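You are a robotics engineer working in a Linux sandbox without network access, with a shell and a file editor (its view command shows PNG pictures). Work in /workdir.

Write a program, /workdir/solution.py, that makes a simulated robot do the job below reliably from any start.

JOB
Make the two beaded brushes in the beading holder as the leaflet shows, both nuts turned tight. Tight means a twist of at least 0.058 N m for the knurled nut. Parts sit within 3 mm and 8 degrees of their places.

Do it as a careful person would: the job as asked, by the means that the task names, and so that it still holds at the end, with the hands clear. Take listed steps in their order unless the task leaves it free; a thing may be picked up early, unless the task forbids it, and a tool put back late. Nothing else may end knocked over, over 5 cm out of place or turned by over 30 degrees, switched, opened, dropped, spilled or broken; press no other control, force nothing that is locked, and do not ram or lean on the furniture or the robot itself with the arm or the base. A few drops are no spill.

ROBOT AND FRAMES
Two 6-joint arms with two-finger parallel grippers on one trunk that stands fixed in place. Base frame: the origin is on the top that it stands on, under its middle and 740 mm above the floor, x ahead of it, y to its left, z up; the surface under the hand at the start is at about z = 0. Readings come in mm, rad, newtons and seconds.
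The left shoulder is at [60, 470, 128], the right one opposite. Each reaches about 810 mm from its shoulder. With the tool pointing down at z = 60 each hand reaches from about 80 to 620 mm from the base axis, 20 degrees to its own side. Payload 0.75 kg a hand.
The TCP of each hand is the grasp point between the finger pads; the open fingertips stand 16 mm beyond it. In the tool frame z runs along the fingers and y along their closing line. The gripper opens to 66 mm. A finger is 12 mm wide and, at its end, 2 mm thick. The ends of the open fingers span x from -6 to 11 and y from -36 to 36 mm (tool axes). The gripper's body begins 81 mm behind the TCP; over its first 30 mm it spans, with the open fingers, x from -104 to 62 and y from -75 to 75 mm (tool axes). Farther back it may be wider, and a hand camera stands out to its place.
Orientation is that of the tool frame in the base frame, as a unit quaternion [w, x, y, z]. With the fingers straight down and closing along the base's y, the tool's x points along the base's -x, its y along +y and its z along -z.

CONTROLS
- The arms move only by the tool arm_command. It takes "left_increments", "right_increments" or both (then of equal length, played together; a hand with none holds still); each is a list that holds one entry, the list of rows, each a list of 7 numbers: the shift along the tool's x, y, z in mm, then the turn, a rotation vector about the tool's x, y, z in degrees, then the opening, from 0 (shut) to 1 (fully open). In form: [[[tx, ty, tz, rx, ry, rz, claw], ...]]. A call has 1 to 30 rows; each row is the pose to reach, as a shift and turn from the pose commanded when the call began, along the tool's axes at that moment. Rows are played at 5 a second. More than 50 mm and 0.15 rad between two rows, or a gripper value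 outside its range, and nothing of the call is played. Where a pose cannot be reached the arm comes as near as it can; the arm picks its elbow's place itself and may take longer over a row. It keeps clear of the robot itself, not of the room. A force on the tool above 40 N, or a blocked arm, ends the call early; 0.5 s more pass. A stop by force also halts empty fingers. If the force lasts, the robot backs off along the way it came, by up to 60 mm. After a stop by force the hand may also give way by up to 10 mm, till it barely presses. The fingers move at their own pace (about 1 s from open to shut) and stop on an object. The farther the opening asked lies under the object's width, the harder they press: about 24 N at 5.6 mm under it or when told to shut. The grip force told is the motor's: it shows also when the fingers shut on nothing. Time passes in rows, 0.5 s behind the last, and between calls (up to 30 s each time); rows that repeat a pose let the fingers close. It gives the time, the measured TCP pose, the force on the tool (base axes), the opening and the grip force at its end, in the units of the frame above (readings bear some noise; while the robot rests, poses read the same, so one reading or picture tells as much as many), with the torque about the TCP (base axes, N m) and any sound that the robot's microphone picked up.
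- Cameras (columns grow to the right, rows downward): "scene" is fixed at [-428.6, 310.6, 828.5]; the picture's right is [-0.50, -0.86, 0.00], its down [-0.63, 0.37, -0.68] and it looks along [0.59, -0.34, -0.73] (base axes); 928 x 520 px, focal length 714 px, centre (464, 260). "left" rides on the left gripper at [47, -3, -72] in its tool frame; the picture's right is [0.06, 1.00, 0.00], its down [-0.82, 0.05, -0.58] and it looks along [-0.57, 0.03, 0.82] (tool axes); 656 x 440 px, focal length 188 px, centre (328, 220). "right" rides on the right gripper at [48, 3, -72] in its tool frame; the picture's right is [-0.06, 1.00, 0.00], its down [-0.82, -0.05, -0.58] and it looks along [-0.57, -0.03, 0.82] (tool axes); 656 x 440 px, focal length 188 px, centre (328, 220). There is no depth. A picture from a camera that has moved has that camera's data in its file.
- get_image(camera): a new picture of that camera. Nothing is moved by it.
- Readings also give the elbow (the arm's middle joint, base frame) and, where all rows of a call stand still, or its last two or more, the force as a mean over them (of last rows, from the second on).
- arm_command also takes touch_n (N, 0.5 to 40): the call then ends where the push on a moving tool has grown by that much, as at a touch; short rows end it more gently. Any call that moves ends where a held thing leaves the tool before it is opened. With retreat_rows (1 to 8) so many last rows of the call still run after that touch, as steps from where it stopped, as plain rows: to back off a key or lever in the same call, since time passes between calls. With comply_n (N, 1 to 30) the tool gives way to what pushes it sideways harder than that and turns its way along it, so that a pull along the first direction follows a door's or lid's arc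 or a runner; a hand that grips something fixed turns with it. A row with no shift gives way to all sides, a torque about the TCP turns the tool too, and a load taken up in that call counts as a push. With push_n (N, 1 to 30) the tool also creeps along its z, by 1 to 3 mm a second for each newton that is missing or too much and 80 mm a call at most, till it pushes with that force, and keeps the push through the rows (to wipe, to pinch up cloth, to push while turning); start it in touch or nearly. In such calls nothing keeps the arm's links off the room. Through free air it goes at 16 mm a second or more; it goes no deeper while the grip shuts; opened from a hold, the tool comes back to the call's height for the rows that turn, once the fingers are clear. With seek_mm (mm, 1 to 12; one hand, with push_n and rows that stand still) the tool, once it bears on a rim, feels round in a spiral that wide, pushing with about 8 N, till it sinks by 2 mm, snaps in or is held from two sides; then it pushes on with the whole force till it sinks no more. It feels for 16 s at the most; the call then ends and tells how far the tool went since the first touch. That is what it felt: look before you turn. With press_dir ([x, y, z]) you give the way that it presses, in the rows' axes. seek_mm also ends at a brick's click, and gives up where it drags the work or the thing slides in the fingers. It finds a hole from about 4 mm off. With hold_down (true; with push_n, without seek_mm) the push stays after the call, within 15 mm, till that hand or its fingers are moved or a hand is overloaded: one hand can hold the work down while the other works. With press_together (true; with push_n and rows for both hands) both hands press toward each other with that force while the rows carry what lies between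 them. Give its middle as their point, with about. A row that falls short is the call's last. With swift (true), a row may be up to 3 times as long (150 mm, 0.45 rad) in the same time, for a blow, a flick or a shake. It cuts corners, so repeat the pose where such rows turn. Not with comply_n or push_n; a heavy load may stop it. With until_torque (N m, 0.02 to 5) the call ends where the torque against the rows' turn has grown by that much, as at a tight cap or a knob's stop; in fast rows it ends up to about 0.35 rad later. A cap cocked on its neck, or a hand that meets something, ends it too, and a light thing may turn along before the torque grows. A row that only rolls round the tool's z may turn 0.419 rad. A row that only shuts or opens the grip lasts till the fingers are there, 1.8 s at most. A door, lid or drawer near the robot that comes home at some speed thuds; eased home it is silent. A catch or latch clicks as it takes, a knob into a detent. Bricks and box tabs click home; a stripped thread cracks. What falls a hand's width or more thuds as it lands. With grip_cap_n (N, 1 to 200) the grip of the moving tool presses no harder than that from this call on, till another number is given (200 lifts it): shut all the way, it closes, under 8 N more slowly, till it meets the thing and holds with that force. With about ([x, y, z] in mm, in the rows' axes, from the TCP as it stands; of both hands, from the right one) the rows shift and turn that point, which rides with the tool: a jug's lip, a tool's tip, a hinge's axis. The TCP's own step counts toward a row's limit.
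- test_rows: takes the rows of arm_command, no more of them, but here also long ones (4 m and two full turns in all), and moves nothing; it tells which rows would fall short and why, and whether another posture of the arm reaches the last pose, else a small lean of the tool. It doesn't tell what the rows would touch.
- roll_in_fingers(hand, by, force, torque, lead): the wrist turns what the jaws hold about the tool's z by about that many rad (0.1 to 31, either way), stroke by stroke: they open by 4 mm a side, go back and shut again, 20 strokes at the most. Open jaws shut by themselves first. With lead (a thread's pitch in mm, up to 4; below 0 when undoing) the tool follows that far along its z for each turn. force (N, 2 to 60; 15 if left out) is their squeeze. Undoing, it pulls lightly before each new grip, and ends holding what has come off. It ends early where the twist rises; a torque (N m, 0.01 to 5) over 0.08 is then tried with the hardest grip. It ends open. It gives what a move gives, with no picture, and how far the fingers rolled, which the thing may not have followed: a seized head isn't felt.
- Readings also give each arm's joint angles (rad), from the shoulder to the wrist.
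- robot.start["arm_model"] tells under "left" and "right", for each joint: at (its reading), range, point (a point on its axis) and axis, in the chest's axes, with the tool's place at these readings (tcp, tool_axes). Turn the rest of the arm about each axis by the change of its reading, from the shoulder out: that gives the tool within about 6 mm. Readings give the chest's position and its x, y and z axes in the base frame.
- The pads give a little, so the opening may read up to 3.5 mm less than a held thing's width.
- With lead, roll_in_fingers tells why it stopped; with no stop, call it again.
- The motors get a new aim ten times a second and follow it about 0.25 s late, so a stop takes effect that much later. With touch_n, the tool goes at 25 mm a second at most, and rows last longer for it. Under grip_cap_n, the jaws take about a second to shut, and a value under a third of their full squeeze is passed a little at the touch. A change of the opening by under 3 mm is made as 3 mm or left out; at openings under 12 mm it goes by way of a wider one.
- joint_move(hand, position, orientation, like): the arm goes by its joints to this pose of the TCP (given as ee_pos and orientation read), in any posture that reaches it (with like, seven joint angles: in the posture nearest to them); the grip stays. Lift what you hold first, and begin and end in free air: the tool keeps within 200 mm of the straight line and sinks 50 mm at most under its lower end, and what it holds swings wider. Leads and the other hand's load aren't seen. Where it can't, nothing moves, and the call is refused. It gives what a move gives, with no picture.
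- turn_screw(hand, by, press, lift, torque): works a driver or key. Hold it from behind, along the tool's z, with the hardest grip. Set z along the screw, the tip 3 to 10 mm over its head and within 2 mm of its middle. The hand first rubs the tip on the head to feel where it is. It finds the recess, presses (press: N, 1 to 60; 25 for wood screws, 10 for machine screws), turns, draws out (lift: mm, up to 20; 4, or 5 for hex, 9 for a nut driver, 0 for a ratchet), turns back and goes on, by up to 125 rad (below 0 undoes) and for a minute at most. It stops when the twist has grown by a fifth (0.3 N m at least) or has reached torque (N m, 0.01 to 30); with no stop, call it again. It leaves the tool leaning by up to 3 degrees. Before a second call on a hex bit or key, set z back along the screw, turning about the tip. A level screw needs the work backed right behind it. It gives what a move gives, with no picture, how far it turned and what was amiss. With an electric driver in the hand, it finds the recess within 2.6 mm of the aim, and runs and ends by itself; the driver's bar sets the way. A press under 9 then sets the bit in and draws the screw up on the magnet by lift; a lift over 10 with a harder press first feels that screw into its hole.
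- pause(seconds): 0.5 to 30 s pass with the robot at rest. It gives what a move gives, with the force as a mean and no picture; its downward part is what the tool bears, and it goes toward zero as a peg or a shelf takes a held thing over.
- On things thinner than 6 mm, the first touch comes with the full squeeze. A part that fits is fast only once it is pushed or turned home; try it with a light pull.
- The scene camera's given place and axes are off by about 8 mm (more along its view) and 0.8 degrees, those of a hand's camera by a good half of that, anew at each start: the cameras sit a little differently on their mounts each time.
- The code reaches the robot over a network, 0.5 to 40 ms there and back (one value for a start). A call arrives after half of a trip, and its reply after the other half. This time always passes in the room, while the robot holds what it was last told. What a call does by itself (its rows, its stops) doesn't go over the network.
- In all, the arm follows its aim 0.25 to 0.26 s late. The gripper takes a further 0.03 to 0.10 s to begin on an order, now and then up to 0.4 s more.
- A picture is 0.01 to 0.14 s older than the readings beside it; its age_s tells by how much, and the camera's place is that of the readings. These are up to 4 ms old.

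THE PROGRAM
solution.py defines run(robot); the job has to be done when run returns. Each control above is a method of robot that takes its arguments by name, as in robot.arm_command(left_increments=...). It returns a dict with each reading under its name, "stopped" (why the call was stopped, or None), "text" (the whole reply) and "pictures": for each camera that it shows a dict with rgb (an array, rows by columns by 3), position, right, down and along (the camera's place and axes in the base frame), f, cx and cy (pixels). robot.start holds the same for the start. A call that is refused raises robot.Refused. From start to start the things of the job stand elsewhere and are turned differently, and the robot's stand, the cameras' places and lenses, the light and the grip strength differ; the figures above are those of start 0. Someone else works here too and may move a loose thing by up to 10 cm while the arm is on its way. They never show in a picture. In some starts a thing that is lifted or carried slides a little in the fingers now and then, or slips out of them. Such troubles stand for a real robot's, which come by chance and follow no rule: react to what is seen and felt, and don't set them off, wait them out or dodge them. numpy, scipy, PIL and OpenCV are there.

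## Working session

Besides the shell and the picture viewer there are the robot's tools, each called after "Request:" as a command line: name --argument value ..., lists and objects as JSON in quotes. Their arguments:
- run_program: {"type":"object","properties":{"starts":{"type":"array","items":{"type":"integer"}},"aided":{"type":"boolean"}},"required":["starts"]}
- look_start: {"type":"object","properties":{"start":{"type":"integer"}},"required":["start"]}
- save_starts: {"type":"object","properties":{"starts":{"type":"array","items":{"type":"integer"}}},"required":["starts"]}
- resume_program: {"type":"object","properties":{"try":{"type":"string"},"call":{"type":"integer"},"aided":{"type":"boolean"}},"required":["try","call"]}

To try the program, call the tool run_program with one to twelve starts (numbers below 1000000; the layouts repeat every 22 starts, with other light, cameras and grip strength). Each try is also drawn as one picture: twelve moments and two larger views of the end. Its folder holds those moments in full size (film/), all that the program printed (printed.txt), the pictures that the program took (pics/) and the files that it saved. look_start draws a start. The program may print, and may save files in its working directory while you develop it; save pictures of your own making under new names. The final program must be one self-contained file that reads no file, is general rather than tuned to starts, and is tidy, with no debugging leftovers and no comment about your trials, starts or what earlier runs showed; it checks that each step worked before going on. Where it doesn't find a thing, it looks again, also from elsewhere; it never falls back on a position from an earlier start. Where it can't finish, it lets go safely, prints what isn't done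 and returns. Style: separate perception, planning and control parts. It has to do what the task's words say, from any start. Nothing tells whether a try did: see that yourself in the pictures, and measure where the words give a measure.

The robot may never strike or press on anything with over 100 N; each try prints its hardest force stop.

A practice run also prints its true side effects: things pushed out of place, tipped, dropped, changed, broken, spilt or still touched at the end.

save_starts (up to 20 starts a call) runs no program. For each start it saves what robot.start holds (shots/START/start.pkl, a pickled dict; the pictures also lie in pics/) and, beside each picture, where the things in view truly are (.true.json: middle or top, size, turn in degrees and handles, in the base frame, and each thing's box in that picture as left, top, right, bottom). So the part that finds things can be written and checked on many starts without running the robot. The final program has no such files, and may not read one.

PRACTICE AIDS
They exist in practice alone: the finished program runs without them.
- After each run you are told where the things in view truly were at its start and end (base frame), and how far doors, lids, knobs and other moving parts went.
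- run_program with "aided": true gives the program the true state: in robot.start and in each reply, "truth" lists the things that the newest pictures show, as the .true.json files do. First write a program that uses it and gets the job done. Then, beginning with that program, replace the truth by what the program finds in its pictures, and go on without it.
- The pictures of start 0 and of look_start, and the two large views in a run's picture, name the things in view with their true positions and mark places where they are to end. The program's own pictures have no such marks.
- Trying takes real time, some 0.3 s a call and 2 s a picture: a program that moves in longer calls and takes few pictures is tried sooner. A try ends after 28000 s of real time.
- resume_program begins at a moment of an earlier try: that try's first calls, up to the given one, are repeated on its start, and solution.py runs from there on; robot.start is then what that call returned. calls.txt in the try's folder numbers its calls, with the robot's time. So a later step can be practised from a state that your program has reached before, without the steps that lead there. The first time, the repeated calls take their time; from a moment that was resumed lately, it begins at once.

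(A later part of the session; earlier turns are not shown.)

Request:
run_program --starts '[142,143,144,145,146,147,148,149,150,151,152,153]'

```text
start 142: the program ran to its end; ended at 1304 s after 700 calls; force stops 0; side effects: none; picture: runs/036_start142/film.png
truly, at the start (base frame, mm): pink blush brush middle [172.0, -247.0, 26.0], turned -90.0 degrees; pink round bead middle [325.0, 356.0, 9.0], turned 38.0 degrees; gold disc bead middle [280.0, 286.0, 5.0], turned -176.0 degrees; white cube bead middle [293.0, -65.0, 8.0], turned -74.0 degrees; purple barrel bead middle [-28.0, 135.0, 10.0], turned 82.0 degrees; brown contour brush middle [172.0, -323.0, 26.0], turned -90.0 degrees; teal cube bead middle [281.0, 170.0, 8.0], turned 168.0 degrees; yellow barrel bead middle [202.0, -182.0, 10.0], turned -80.0 degrees; silver disc bead middle [79.0, -5.0, 5.0], turned -153.0 degrees; blue round bead middle [209.0, 425.0, 9.0], turned -111.0 degrees; knurled nut middle [-13.0, -321.0, 9.0], turned -126.0 degrees; knurled nut middle [282.0, -184.0, 9.0], turned 154.0 degrees; leaflet middle [439.0, -135.0, 133.0], turned -90.0 degrees; green cube bead middle [194.0, 171.0, 16.0], turned -90.0 degrees; red round bead middle [136.0, 225.0, 17.0], turned -90.0 degrees; magnifying glass middle [665.0, 500.0, 9.0], turned -70.0 degrees
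truly, at the end (base frame, mm): pink blush brush middle [165.0, -8.0, 76.0], turned 88.0 degrees; pink round bead middle [165.0, -8.0, 81.0], turned -23.0 degrees; gold disc bead middle [165.0, -7.0, 95.0], turned 151.0 degrees; white cube bead middle [165.0, -7.0, 108.0], turned -87.0 degrees; purple barrel bead middle [165.0, -7.0, 126.0], turned 109.0 degrees; brown contour brush middle [165.0, -93.0, 76.0], turned -87.0 degrees; teal cube bead middle [165.0, -93.0, 80.0], turned 178.0 degrees; silver disc bead middle [165.0, -93.0, 113.0], turned 169.0 degrees; blue round bead middle [165.0, -93.0, 127.0], turned -67.0 degrees; knurled nut middle [165.0, -8.0, 144.0], turned -78.0 degrees; knurled nut middle [165.0, -93.0, 144.0], turned 83.0 degrees; red round bead middle [136.0, 225.0, 17.0], turned -90.0 degrees; green cube bead middle [194.0, 171.0, 16.0], turned -90.0 degrees; leaflet middle [439.0, -135.0, 133.0], turned -90.0 degrees; notebook middle [625.0, -620.0, 7.0], turned -95.0 degrees
Trouble with the knurled nut: the knurled nut isn't where it was.
Trouble with the silver disc bead: the way down isn't free.
Both brushes are made.
calls 700 clock 1304 real 1725

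start 143: the program ran to its end; ended at 1188 s after 647 calls; force stops 0; side effects: none; picture: runs/036_start143/film.png
truly, at the start (base frame, mm): pink blush brush middle [172.0, -247.0, 26.0], turned -90.0 degrees; pink round bead middle [57.0, 276.0, 9.0], turned -106.0 degrees; gold disc bead middle [80.0, 92.0, 5.0], turned -140.0 degrees; white cube bead middle [378.0, 207.0, 8.0], turned 65.0 degrees; purple barrel bead middle [312.0, -70.0, 10.0], turned 27.0 degrees; brown contour brush middle [172.0, -323.0, 26.0], turned -90.0 degrees; teal cube bead middle [335.0, 62.0, 8.0], turned 2.0 degrees; yellow barrel bead middle [289.0, 41.0, 10.0], turned 178.0 degrees; silver disc bead middle [397.0, 311.0, 5.0], turned 102.0 degrees; blue round bead middle [99.0, 2.0, 9.0], turned 97.0 degrees; knurled nut middle [37.0, -70.0, 9.0], turned -6.0 degrees; knurled nut middle [-38.0, -348.0, 9.0], turned 2.0 degrees; leaflet middle [462.0, -50.0, 133.0], turned -92.0 degrees; green cube bead middle [194.0, 171.0, 16.0], turned -90.0 degrees; red round bead middle [136.0, 225.0, 17.0], turned -90.0 degrees
truly, at the end (base frame, mm): pink blush brush middle [164.0, -8.0, 76.0], turned 92.0 degrees; pink round bead middle [164.0, -7.0, 81.0], turned -106.0 degrees; gold disc bead middle [165.0, -8.0, 95.0], turned -129.0 degrees; white cube bead middle [164.0, -7.0, 108.0], turned -2.0 degrees; purple barrel bead middle [164.0, -7.0, 126.0], turned 24.0 degrees; brown contour brush middle [164.0, -93.0, 76.0], turned -89.0 degrees; teal cube bead middle [164.0, -93.0, 80.0], turned 1.0 degrees; silver disc bead middle [164.0, -93.0, 113.0], turned 43.0 degrees; blue round bead middle [164.0, -92.0, 127.0], turned 109.0 degrees; knurled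 nut middle [164.0, -93.0, 144.0], turned 128.0 degrees; knurled nut middle [164.0, -8.0, 144.0], turned 97.0 degrees; red round bead middle [136.0, 225.0, 17.0], turned -90.0 degrees; green cube bead middle [194.0, 171.0, 16.0], turned -90.0 degrees; notebook middle [625.0, -620.0, 7.0], turned -95.0 degrees
Trouble with the knurled nut: the way down isn't free.
Trouble with the knurled nut: the way down isn't free.
Both brushes are made.
calls 647 clock 1188 real 1491

start 144: the program ran to its end; ended at 1032 s after 648 calls; force stops 0; side effects: none; picture: runs/036_start144/film.png
truly, at the start (base frame, mm): pink blush brush middle [172.0, -247.0, 26.0], turned -90.0 degrees; pink round bead middle [243.0, -60.0, 9.0], turned -63.0 degrees; gold disc bead middle [285.0, 380.0, 5.0], turned -151.0 degrees; white cube bead middle [24.0, 212.0, 8.0], turned -102.0 degrees; purple barrel bead middle [210.0, 131.0, 18.0], turned 71.0 degrees; brown contour brush middle [172.0, -323.0, 26.0], turned -90.0 degrees; teal cube bead middle [264.0, 262.0, 8.0], turned -143.0 degrees; yellow barrel bead middle [143.0, 127.0, 18.0], turned -7.0 degrees; silver disc bead middle [248.0, 30.0, 5.0], turned -124.0 degrees; blue round bead middle [333.0, 348.0, 9.0], turned 179.0 degrees; knurled nut middle [-18.0, -192.0, 9.0], turned 90.0 degrees; knurled nut middle [262.0, -127.0, 9.0], turned -24.0 degrees; notebook middle [625.0, -620.0, 7.0], turned -95.0 degrees; red round bead middle [136.0, 225.0, 17.0], turned -90.0 degrees; green cube bead middle [194.0, 171.0, 16.0], turned -90.0 degrees; leaflet middle [439.0, 64.0, 133.0], turned -83.0 degrees
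truly, at the end (base frame, mm): pink blush brush middle [165.0, -8.0, 76.0], turned 89.0 degrees; pink round bead middle [165.0, -8.0, 81.0], turned -70.0 degrees; gold disc bead middle [164.0, -9.0, 95.0], turned 141.0 degrees; white cube bead middle [165.0, -8.0, 108.0], turned -93.0 degrees; purple barrel bead middle [165.0, -8.0, 126.0], turned 63.0 degrees; brown contour brush middle [165.0, -91.0, 76.0], turned -92.0 degrees; teal cube bead middle [165.0, -91.0, 80.0], turned 92.0 degrees; silver disc bead middle [165.0, -91.0, 113.0], turned -112.0 degrees; blue round bead middle [165.0, -91.0, 127.0], turned 125.0 degrees; knurled nut middle [165.0, -8.0, 144.0], turned -175.0 degrees; knurled nut middle [165.0, -91.0, 144.0], turned -147.0 degrees; red round bead middle [136.0, 225.0, 17.0], turned -90.0 degrees; green cube bead middle [194.0, 171.0, 16.0], turned -90.0 degrees; notebook middle [625.0, -620.0, 7.0], turned -95.0 degrees; leaflet middle [439.0, 64.0, 133.0], turned -83.0 degrees
Both brushes are made.
calls 648 clock 1032 real 1280

start 145: the program ran to its end; ended at 1075 s after 562 calls; force stops 0; side effects: none; picture: runs/036_start145/film.png
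truly, at the start (base frame, mm): pink blush brush middle [172.0, -147.0, 26.0], turned -90.0 degrees; pink round bead middle [35.0, 176.0, 9.0], turned -66.0 degrees; gold disc bead middle [225.0, 160.0, 5.0], turned -165.0 degrees; white cube bead middle [233.0, -18.0, 8.0], turned -3.0 degrees; purple barrel bead middle [240.0, 306.0, 10.0], turned 75.0 degrees; brown contour brush middle [172.0, -223.0, 26.0], turned -90.0 degrees; teal cube bead middle [398.0, 448.0, 8.0], turned 26.0 degrees; yellow barrel bead middle [67.0, 297.0, 10.0], turned 75.0 degrees; silver disc bead middle [153.0, 383.0, 13.0], turned -157.0 degrees; blue round bead middle [281.0, 414.0, 9.0], turned 148.0 degrees; knurled nut middle [24.0, -334.0, 9.0], turned 99.0 degrees; knurled nut middle [208.0, -398.0, 9.0], turned -108.0 degrees; green cube bead middle [194.0, 271.0, 16.0], turned -90.0 degrees; notebook middle [625.0, -520.0, 7.0], turned -95.0 degrees; red round bead middle [136.0, 325.0, 17.0], turned -90.0 degrees; leaflet middle [416.0, -58.0, 133.0], turned -74.0 degrees
truly, at the end (base frame, mm): pink blush brush middle [165.0, 93.0, 76.0], turned 90.0 degrees; pink round bead middle [165.0, 93.0, 81.0], turned -51.0 degrees; gold disc bead middle [165.0, 93.0, 95.0], turned 179.0 degrees; white cube bead middle [165.0, 93.0, 108.0], turned 0.0 degrees; purple barrel bead middle [165.0, 92.0, 126.0], turned 41.0 degrees; brown contour brush middle [165.0, 9.0, 76.0], turned 90.0 degrees; teal cube bead middle [165.0, 9.0, 80.0], turned -89.0 degrees; yellow barrel bead middle [165.0, 9.0, 98.0], turned 92.0 degrees; silver disc bead middle [166.0, 8.0, 113.0], turned -126.0 degrees; blue round bead middle [166.0, 8.0, 127.0], turned 86.0 degrees; knurled nut middle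 [165.0, 93.0, 144.0], turned 54.0 degrees; knurled nut middle [165.0, 9.0, 144.0], turned 39.0 degrees; red round bead middle [136.0, 325.0, 17.0], turned -90.0 degrees; green cube bead middle [194.0, 271.0, 16.0], turned -90.0 degrees; notebook middle [625.0, -520.0, 7.0], turned -95.0 degrees; leaflet middle [416.0, -58.0, 133.0], turned -74.0 degrees
Trouble with the knurled nut: the way down isn't free.
Both brushes are made.
calls 562 clock 1075 real 1410

start 146: the program ran to its end; ended at 1553 s after 833 calls; force stops 0; side effects: none; picture: runs/036_start146/film.png
truly, at the start (base frame, mm): pink blush brush middle [128.0, 147.0, 26.0], turned 90.0 degrees; pink round bead middle [327.0, -393.0, 9.0], turned 120.0 degrees; gold disc bead middle [42.0, -73.0, 5.0], turned -105.0 degrees; white cube bead middle [3.0, -193.0, 8.0], turned -47.0 degrees; purple barrel bead middle [338.0, -252.0, 10.0], turned 93.0 degrees; brown contour brush middle [128.0, 223.0, 26.0], turned 90.0 degrees; teal cube bead middle [264.0, -166.0, 8.0], turned -6.0 degrees; yellow barrel bead middle [88.0, 3.0, 10.0], turned -20.0 degrees; silver disc bead middle [285.0, 18.0, 5.0], turned -94.0 degrees; blue round bead middle [43.0, -234.0, 9.0], turned 66.0 degrees; knurled nut middle [129.0, 357.0, 9.0], turned 163.0 degrees; knurled nut middle [11.0, 156.0, 9.0], turned 114.0 degrees; red round bead middle [164.0, -325.0, 17.0], turned 90.0 degrees; green cube bead middle [106.0, -271.0, 16.0], turned 90.0 degrees
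truly, at the end (base frame, mm): pink blush brush middle [135.0, -92.0, 76.0], turned 91.0 degrees; pink round bead middle [136.0, -92.0, 81.0], turned 175.0 degrees; gold disc bead middle [135.0, -92.0, 95.0], turned -131.0 degrees; white cube bead middle [136.0, -92.0, 108.0], turned -94.0 degrees; purple barrel bead middle [136.0, -92.0, 126.0], turned 137.0 degrees; brown contour brush middle [135.0, -8.0, 76.0], turned 87.0 degrees; teal cube bead middle [135.0, -8.0, 80.0], turned 2.0 degrees; silver disc bead middle [135.0, -8.0, 113.0], turned -80.0 degrees; blue round bead middle [135.0, -8.0, 127.0], turned 63.0 degrees; knurled nut middle [135.0, -8.0, 144.0], turned -62.0 degrees; knurled nut middle [135.0, -92.0, 144.0], turned 179.0 degrees; red round bead middle [164.0, -325.0, 17.0], turned 90.0 degrees; green cube bead middle [106.0, -271.0, 16.0], turned 90.0 degrees
Trouble with the yellow barrel bead: the yellow barrel bead isn't where it was.
Both brushes are made.
calls 833 clock 1553 real 1973

start 147: the program ran to its end; ended at 881 s after 567 calls; force stops 0; side effects: none; picture: runs/036_start147/film.png
truly, at the start (base frame, mm): pink blush brush middle [172.0, -247.0, 26.0], turned -90.0 degrees; pink round bead middle [144.0, 309.0, 17.0], turned 123.0 degrees; gold disc bead middle [34.0, 169.0, 5.0], turned 98.0 degrees; white cube bead middle [391.0, 173.0, 8.0], turned 64.0 degrees; purple barrel bead middle [259.0, -41.0, 10.0], turned 120.0 degrees; brown contour brush middle [172.0, -323.0, 26.0], turned -90.0 degrees; teal cube bead middle [323.0, 284.0, 8.0], turned -20.0 degrees; yellow barrel bead middle [68.0, 311.0, 10.0], turned 134.0 degrees; silver disc bead middle [317.0, 412.0, 5.0],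 turned 139.0 degrees; blue round bead middle [227.0, 50.0, 9.0], turned 117.0 degrees; knurled nut middle [245.0, -167.0, 9.0], turned -35.0 degrees; leaflet middle [450.0, -108.0, 133.0], turned -99.0 degrees; green cube bead middle [194.0, 171.0, 16.0], turned -90.0 degrees; red round bead middle [136.0, 225.0, 17.0], turned -90.0 degrees
truly, at the end (base frame, mm): pink blush brush middle [165.0, -8.0, 76.0], turned 92.0 degrees; gold disc bead middle [165.0, -7.0, 95.0], turned 108.0 degrees; white cube bead middle [165.0, -7.0, 108.0], turned -2.0 degrees; purple barrel bead middle [165.0, -7.0, 126.0], turned 133.0 degrees; brown contour brush middle [165.0, -92.0, 76.0], turned -92.0 degrees; teal cube bead middle [165.0, -92.0, 80.0], turned 2.0 degrees; silver disc bead middle [165.0, -92.0, 113.0], turned 21.0 degrees; blue round bead middle [165.0, -92.0, 127.0], turned 105.0 degrees; knurled nut middle [165.0, -8.0, 144.0], turned -151.0 degrees; knurled nut middle [165.0, -92.0, 144.0], turned -132.0 degrees; red round bead middle [136.0, 225.0, 17.0], turned -90.0 degrees; green cube bead middle [194.0, 171.0, 16.0], turned -90.0 degrees; leaflet middle [450.0, -108.0, 133.0], turned -99.0 degrees; notebook middle [625.0, -620.0, 7.0], turned -95.0 degrees
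The teal cube bead seems to have slid in the fingers.
Trouble with the knurled nut: the way down isn't free.
Trouble with the knurled nut: the way down isn't free.
Both brushes are made.
calls 567 clock 881 real 1090

start 148: the program ran to its end; ended at 1011 s after 538 calls; force stops 0; side effects: none; picture: runs/036_start148/film.png
truly, at the start (base frame, mm): pink blush brush middle [172.0, -247.0, 26.0], turned -90.0 degrees; pink round bead middle [163.0, 122.0, 17.0], turned 1.0 degrees; gold disc bead middle [47.0, 173.0, 5.0], turned 56.0 degrees; white cube bead middle [151.0, 281.0, 16.0], turned 28.0 degrees; purple barrel bead middle [21.0, 76.0, 10.0], turned -106.0 degrees; brown contour brush middle [172.0, -323.0, 26.0], turned -90.0 degrees; teal cube bead middle [22.0, 228.0, 8.0], turned 71.0 degrees; yellow barrel bead middle [71.0, -73.0, 10.0], turned 10.0 degrees; silver disc bead middle [243.0, -163.0, 5.0], turned 21.0 degrees; blue round bead middle [317.0, 129.0, 9.0], turned 111.0 degrees; knurled nut middle [320.0, -74.0, 9.0], turned -35.0 degrees; knurled nut middle [256.0, -95.0, 9.0], turned 58.0 degrees; notebook middle [625.0, -620.0, 7.0], turned -95.0 degrees; red round bead middle [136.0, 225.0, 17.0], turned -90.0 degrees; green cube bead middle [194.0, 171.0, 16.0], turned -90.0 degrees
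truly, at the end (base frame, mm): pink blush brush middle [164.0, -8.0, 76.0], turned 91.0 degrees; pink round bead middle [164.0, -8.0, 81.0], turned -1.0 degrees; gold disc bead middle [164.0, -8.0, 95.0], turned 69.0 degrees; white cube bead middle [164.0, -8.0, 108.0], turned -2.0 degrees; purple barrel bead middle [164.0, -8.0, 126.0], turned -89.0 degrees; brown contour brush middle [164.0, -93.0, 76.0], turned -91.0 degrees; teal cube bead middle [165.0, -93.0, 80.0], turned -178.0 degrees; yellow barrel bead middle [165.0, -93.0, 98.0], turned -22.0 degrees; silver disc bead middle [165.0, -93.0, 113.0], turned 35.0 degrees; blue round bead middle [165.0, -93.0, 127.0], turned 79.0 degrees; knurled nut middle [164.0, -8.0, 144.0], turned 7.0 degrees; knurled nut middle [164.0, -93.0, 144.0], turned -137.0 degrees; red round bead middle [136.0, 225.0, 17.0], turned -90.0 degrees; green cube bead middle [194.0, 171.0, 16.0], turned -90.0 degrees; notebook middle [625.0, -620.0, 7.0], turned -95.0 degrees
Both brushes are made.
calls 538 clock 1011 real 1285

start 149: the program ran to its end; ended at 1187 s after 658 calls; force stops 0; side effects: none; picture: runs/036_start149/film.png
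truly, at the start (base frame, mm): pink blush brush middle [172.0, -197.0, 26.0], turned -90.0 degrees; pink round bead middle [25.0, 335.0, 9.0], turned 148.0 degrees; gold disc bead middle [356.0, 384.0, 5.0], turned -70.0 degrees; white cube bead middle [229.0, 21.0, 8.0], turned 153.0 degrees; purple barrel bead middle [178.0, 168.0, 18.0], turned 90.0 degrees; brown contour brush middle [172.0, -273.0, 26.0], turned -90.0 degrees; teal cube bead middle [57.0, 272.0, 8.0], turned -2.0 degrees; yellow barrel bead middle [336.0, 199.0, 10.0], turned -84.0 degrees; silver disc bead middle [378.0, 198.0, 5.0], turned 176.0 degrees; blue round bead middle [179.0, 342.0, 17.0], turned -12.0 degrees; knurled nut middle [150.0, -354.0, 9.0], turned 61.0 degrees; knurled nut middle [55.0, -181.0, 9.0], turned -82.0 degrees; notebook middle [625.0, -570.0, 7.0], turned -95.0 degrees; green cube bead middle [194.0, 221.0, 16.0], turned -90.0 degrees; leaflet middle [470.0, -73.0, 133.0], turned -97.0 degrees
truly, at the end (base frame, mm): pink blush brush middle [165.0, 42.0, 76.0], turned 91.0 degrees; pink round bead middle [166.0, 42.0, 81.0], turned -110.0 degrees; gold disc bead middle [166.0, 42.0, 95.0], turned -125.0 degrees; white cube bead middle [165.0, 42.0, 108.0], turned 179.0 degrees; purple barrel bead middle [165.0, 42.0, 126.0], turned 89.0 degrees; brown contour brush middle [165.0, -42.0, 76.0], turned 90.0 degrees; teal cube bead middle [166.0, -42.0, 80.0], turned 0.0 degrees; yellow barrel bead middle [165.0, -41.0, 98.0], turned -110.0 degrees; silver disc bead middle [165.0, -42.0, 113.0], turned 147.0 degrees; blue round bead middle [165.0, -41.0, 127.0], turned -160.0 degrees; knurled nut middle [165.0, -42.0, 144.0], turned -85.0 degrees; knurled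 nut middle [165.0, 42.0, 144.0], turned 57.0 degrees; green cube bead middle [194.0, 221.0, 16.0], turned -90.0 degrees; notebook middle [625.0, -570.0, 7.0], turned -95.0 degrees; leaflet middle [470.0, -73.0, 133.0], turned -97.0 degrees
Trouble with the knurled nut: out of reach.
Both brushes are made.
calls 658 clock 1187 real 1496

start 150: the program ran to its end; ended at 1146 s after 611 calls; force stops 0; side effects: none; picture: runs/036_start150/film.png
truly, at the start (base frame, mm): pink blush brush middle [172.0, -147.0, 26.0], turned -90.0 degrees; pink round bead middle [231.0, 42.0, 9.0], turned 163.0 degrees; gold disc bead middle [332.0, 335.0, 5.0], turned 80.0 degrees; white cube bead middle [97.0, -21.0, 8.0], turned -37.0 degrees; purple barrel bead middle [6.0, 318.0, 10.0], turned -55.0 degrees; brown contour brush middle [172.0, -223.0, 26.0], turned -90.0 degrees; teal cube bead middle [291.0, 486.0, 8.0], turned 155.0 degrees; yellow barrel bead middle [-1.0, 242.0, 10.0], turned -30.0 degrees; silver disc bead middle [40.0, 104.0, 5.0], turned -42.0 degrees; blue round bead middle [159.0, 378.0, 17.0], turned -70.0 degrees; knurled nut middle [22.0, -78.0, 9.0], turned -10.0 degrees; knurled nut middle [243.0, -7.0, 9.0], turned -50.0 degrees; notebook middle [625.0, -520.0, 7.0], turned -95.0 degrees; green cube bead middle [194.0, 271.0, 16.0], turned -90.0 degrees; red round bead middle [136.0, 325.0, 17.0], turned -90.0 degrees; leaflet middle [458.0, -56.0, 133.0], turned -82.0 degrees
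truly, at the end (base frame, mm): pink blush brush middle [165.0, 93.0, 76.0], turned 93.0 degrees; pink round bead middle [165.0, 93.0, 81.0], turned 144.0 degrees; gold disc bead middle [165.0, 93.0, 95.0], turned 33.0 degrees; white cube bead middle [165.0, 92.0, 108.0], turned -93.0 degrees; purple barrel bead middle [165.0, 93.0, 126.0], turned -29.0 degrees; brown contour brush middle [166.0, 7.0, 76.0], turned 91.0 degrees; teal cube bead middle [166.0, 7.0, 80.0], turned 87.0 degrees; yellow barrel bead middle [166.0, 8.0, 98.0], turned -4.0 degrees; silver disc bead middle [165.0, 7.0, 113.0], turned -25.0 degrees; blue round bead middle [165.0, 7.0, 127.0], turned -25.0 degrees; knurled nut middle [165.0, 93.0, 144.0], turned -176.0 degrees; knurled nut middle [166.0, 7.0, 144.0], turned 153.0 degrees; red round bead middle [136.0, 325.0, 17.0], turned -90.0 degrees; green cube bead middle [194.0, 271.0, 16.0], turned -90.0 degrees; notebook middle [625.0, -520.0, 7.0], turned -95.0 degrees
Trouble with the white cube bead: the fingers have missed the white cube bead.
Trouble with the blue round bead: the way down isn't free.
Trouble with the blue round bead: the way down isn't free.
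Trouble with the knurled nut: the way down isn't free.
Both brushes are made.
calls 611 clock 1146 real 1406

start 151: the program ran to its end; ended at 887 s after 555 calls; force stops 0; side effects: none; picture: runs/036_start151/film.png
truly, at the start (base frame, mm): pink blush brush middle [172.0, -147.0, 26.0], turned -90.0 degrees; pink round bead middle [260.0, 111.0, 9.0], turned 175.0 degrees; gold disc bead middle [279.0, 338.0, 5.0], turned 26.0 degrees; white cube bead middle [272.0, 56.0, 8.0], turned 32.0 degrees; purple barrel bead middle [259.0, 215.0, 10.0], turned 28.0 degrees; brown contour brush middle [172.0, -223.0, 26.0], turned -90.0 degrees; teal cube bead middle [47.0, 276.0, 8.0], turned 66.0 degrees; yellow barrel bead middle [126.0, 263.0, 18.0], turned 27.0 degrees; silver disc bead middle [327.0, 194.0, 5.0], turned 2.0 degrees; blue round bead middle [313.0, 258.0, 9.0], turned -39.0 degrees; knurled nut middle [-7.0, -283.0, 9.0], turned 77.0 degrees; knurled nut middle [42.0, -254.0, 9.0], turned 177.0 degrees; notebook middle [625.0, -520.0, 7.0], turned -95.0 degrees; red round bead middle [136.0, 325.0, 17.0], turned -90.0 degrees; green cube bead middle [194.0, 271.0, 16.0], turned -90.0 degrees; leaflet middle [416.0, -61.0, 133.0], turned -88.0 degrees
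truly, at the end (base frame, mm): pink blush brush middle [165.0, 91.0, 76.0], turned 91.0 degrees; pink round bead middle [165.0, 91.0, 81.0], turned 160.0 degrees; gold disc bead middle [165.0, 91.0, 95.0], turned -19.0 degrees; white cube bead middle [165.0, 91.0, 108.0], turned 1.0 degrees; purple barrel bead middle [165.0, 91.0, 126.0], turned 4.0 degrees; brown contour brush middle [165.0, 9.0, 76.0], turned 91.0 degrees; teal cube bead middle [165.0, 9.0, 80.0], turned 87.0 degrees; yellow barrel bead middle [165.0, 9.0, 98.0], turned 23.0 degrees; silver disc bead middle [165.0, 9.0, 113.0], turned -33.0 degrees; blue round bead middle [165.0, 8.0, 127.0], turned -104.0 degrees; knurled nut middle [165.0, 91.0, 144.0], turned -27.0 degrees; knurled nut middle [165.0, 9.0, 144.0], turned -97.0 degrees; red round bead middle [136.0, 325.0, 17.0], turned -90.0 degrees; green cube bead middle [194.0, 271.0, 16.0], turned -90.0 degrees; notebook middle [625.0, -520.0, 7.0], turned -95.0 degrees; leaflet middle [416.0, -61.0, 133.0], turned -88.0 degrees
Both brushes are made.
calls 555 clock 887 real 1085

start 152: the program did not end by itself; ended at 71 s after 45 calls; force stops 0; side effects: none; picture: runs/036_start152/film.png
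truly, at the start (base frame, mm): pink blush brush middle [172.0, -247.0, 26.0], turned -90.0 degrees; pink round bead middle [268.0, -43.0, 9.0], turned 79.0 degrees; gold disc bead middle [286.0, 413.0, 5.0], turned -115.0 degrees; white cube bead middle [87.0, -24.0, 8.0], turned -177.0 degrees; purple barrel bead middle [142.0, 104.0, 18.0], turned 151.0 degrees; brown contour brush middle [172.0, -323.0, 26.0], turned -90.0 degrees; teal cube bead middle [232.0, 386.0, 8.0], turned -65.0 degrees; yellow barrel bead middle [274.0, 328.0, 10.0], turned 21.0 degrees; silver disc bead middle [315.0, 27.0, 5.0], turned 128.0 degrees; blue round bead middle [253.0, 274.0, 9.0], turned -25.0 degrees; knurled nut middle [304.0, -252.0, 9.0], turned 22.0 degrees; knurled nut middle [306.0, -120.0, 9.0], turned 103.0 degrees; leaflet middle [489.0, -45.0, 133.0], turned -82.0 degrees; green cube bead middle [194.0, 171.0, 16.0], turned -90.0 degrees; red round bead middle [136.0, 225.0, 17.0], turned -90.0 degrees; magnifying glass middle [665.0, 500.0, 9.0], turned -70.0 degrees
truly, at the end (base frame, mm): pink blush brush middle [172.0, -247.0, 26.0], turned -90.0 degrees; pink round bead middle [268.0, -43.0, 9.0], turned 79.0 degrees; gold disc bead middle [286.0, 413.0, 5.0], turned -115.0 degrees; white cube bead middle [87.0, -24.0, 8.0], turned -177.0 degrees; purple barrel bead middle [142.0, 104.0, 18.0], turned 151.0 degrees; brown contour brush middle [172.0, -323.0, 26.0], turned -90.0 degrees; teal cube bead middle [232.0, 386.0, 8.0], turned -65.0 degrees; yellow barrel bead middle [274.0, 328.0, 10.0], turned 21.0 degrees; silver disc bead middle [315.0, 27.0, 5.0], turned 128.0 degrees; blue round bead middle [253.0, 274.0, 9.0], turned -25.0 degrees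; knurled nut middle [304.0, -252.0, 9.0], turned 22.0 degrees; knurled nut middle [306.0, -120.0, 9.0], turned 103.0 degrees; red round bead middle [136.0, 225.0, 17.0], turned -90.0 degrees; green cube bead middle [194.0, 171.0, 16.0], turned -90.0 degrees; leaflet middle [489.0, -45.0, 133.0], turned -82.0 degrees; magnifying glass middle [665.0, 500.0, 9.0], turned -70.0 degrees

start 153: the program ran to its end; ended at 1421 s after 700 calls; force stops 0; side effects: none; picture: runs/036_start153/film.png
truly, at the start (base frame, mm): pink blush brush middle [122.0, -247.0, 26.0], turned -90.0 degrees; pink round bead middle [179.0, -53.0, 9.0], turned 3.0 degrees; gold disc bead middle [244.0, -94.0, 5.0], turned -157.0 degrees; white cube bead middle [196.0, 138.0, 8.0], turned -92.0 degrees; purple barrel bead middle [69.0, 47.0, 10.0], turned 71.0 degrees; brown contour brush middle [122.0, -323.0, 26.0], turned -90.0 degrees; teal cube bead middle [143.0, 72.0, 8.0], turned -31.0 degrees; yellow barrel bead middle [176.0, -170.0, 10.0], turned -78.0 degrees; silver disc bead middle [-81.0, 331.0, 5.0], turned -144.0 degrees; blue round bead middle [195.0, 36.0, 9.0], turned 179.0 degrees; knurled nut middle [196.0, -397.0, 9.0], turned 21.0 degrees; knurled nut middle [202.0, -124.0, 9.0], turned -105.0 degrees; leaflet middle [433.0, -25.0, 133.0], turned -101.0 degrees; green cube bead middle [144.0, 171.0, 16.0], turned -90.0 degrees; red round bead middle [86.0, 225.0, 17.0], turned -90.0 degrees
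truly, at the end (base frame, mm): pink blush brush middle [114.0, -9.0, 76.0], turned 92.0 degrees; pink round bead middle [114.0, -9.0, 81.0], turned 17.0 degrees; gold disc bead middle [115.0, -9.0, 95.0], turned -142.0 degrees; white cube bead middle [115.0, -9.0, 108.0], turned 89.0 degrees; brown contour brush middle [115.0, -91.0, 76.0], turned 87.0 degrees; silver disc bead middle [114.0, -91.0, 113.0], turned 24.0 degrees; blue round bead middle [114.0, -91.0, 127.0], turned -156.0 degrees; knurled nut middle [114.0, -9.0, 144.0], turned 138.0 degrees; knurled nut middle [115.0, -91.0, 144.0], turned 99.0 degrees; red round bead middle [86.0, 225.0, 17.0], turned -90.0 degrees; green cube bead middle [144.0, 171.0, 16.0], turned -90.0 degrees; notebook middle [575.0, -620.0, 7.0], turned -95.0 degrees
Trouble with the knurled nut: the way down isn't free.
Both brushes are made.
calls 700 clock 1421 real 2449
```

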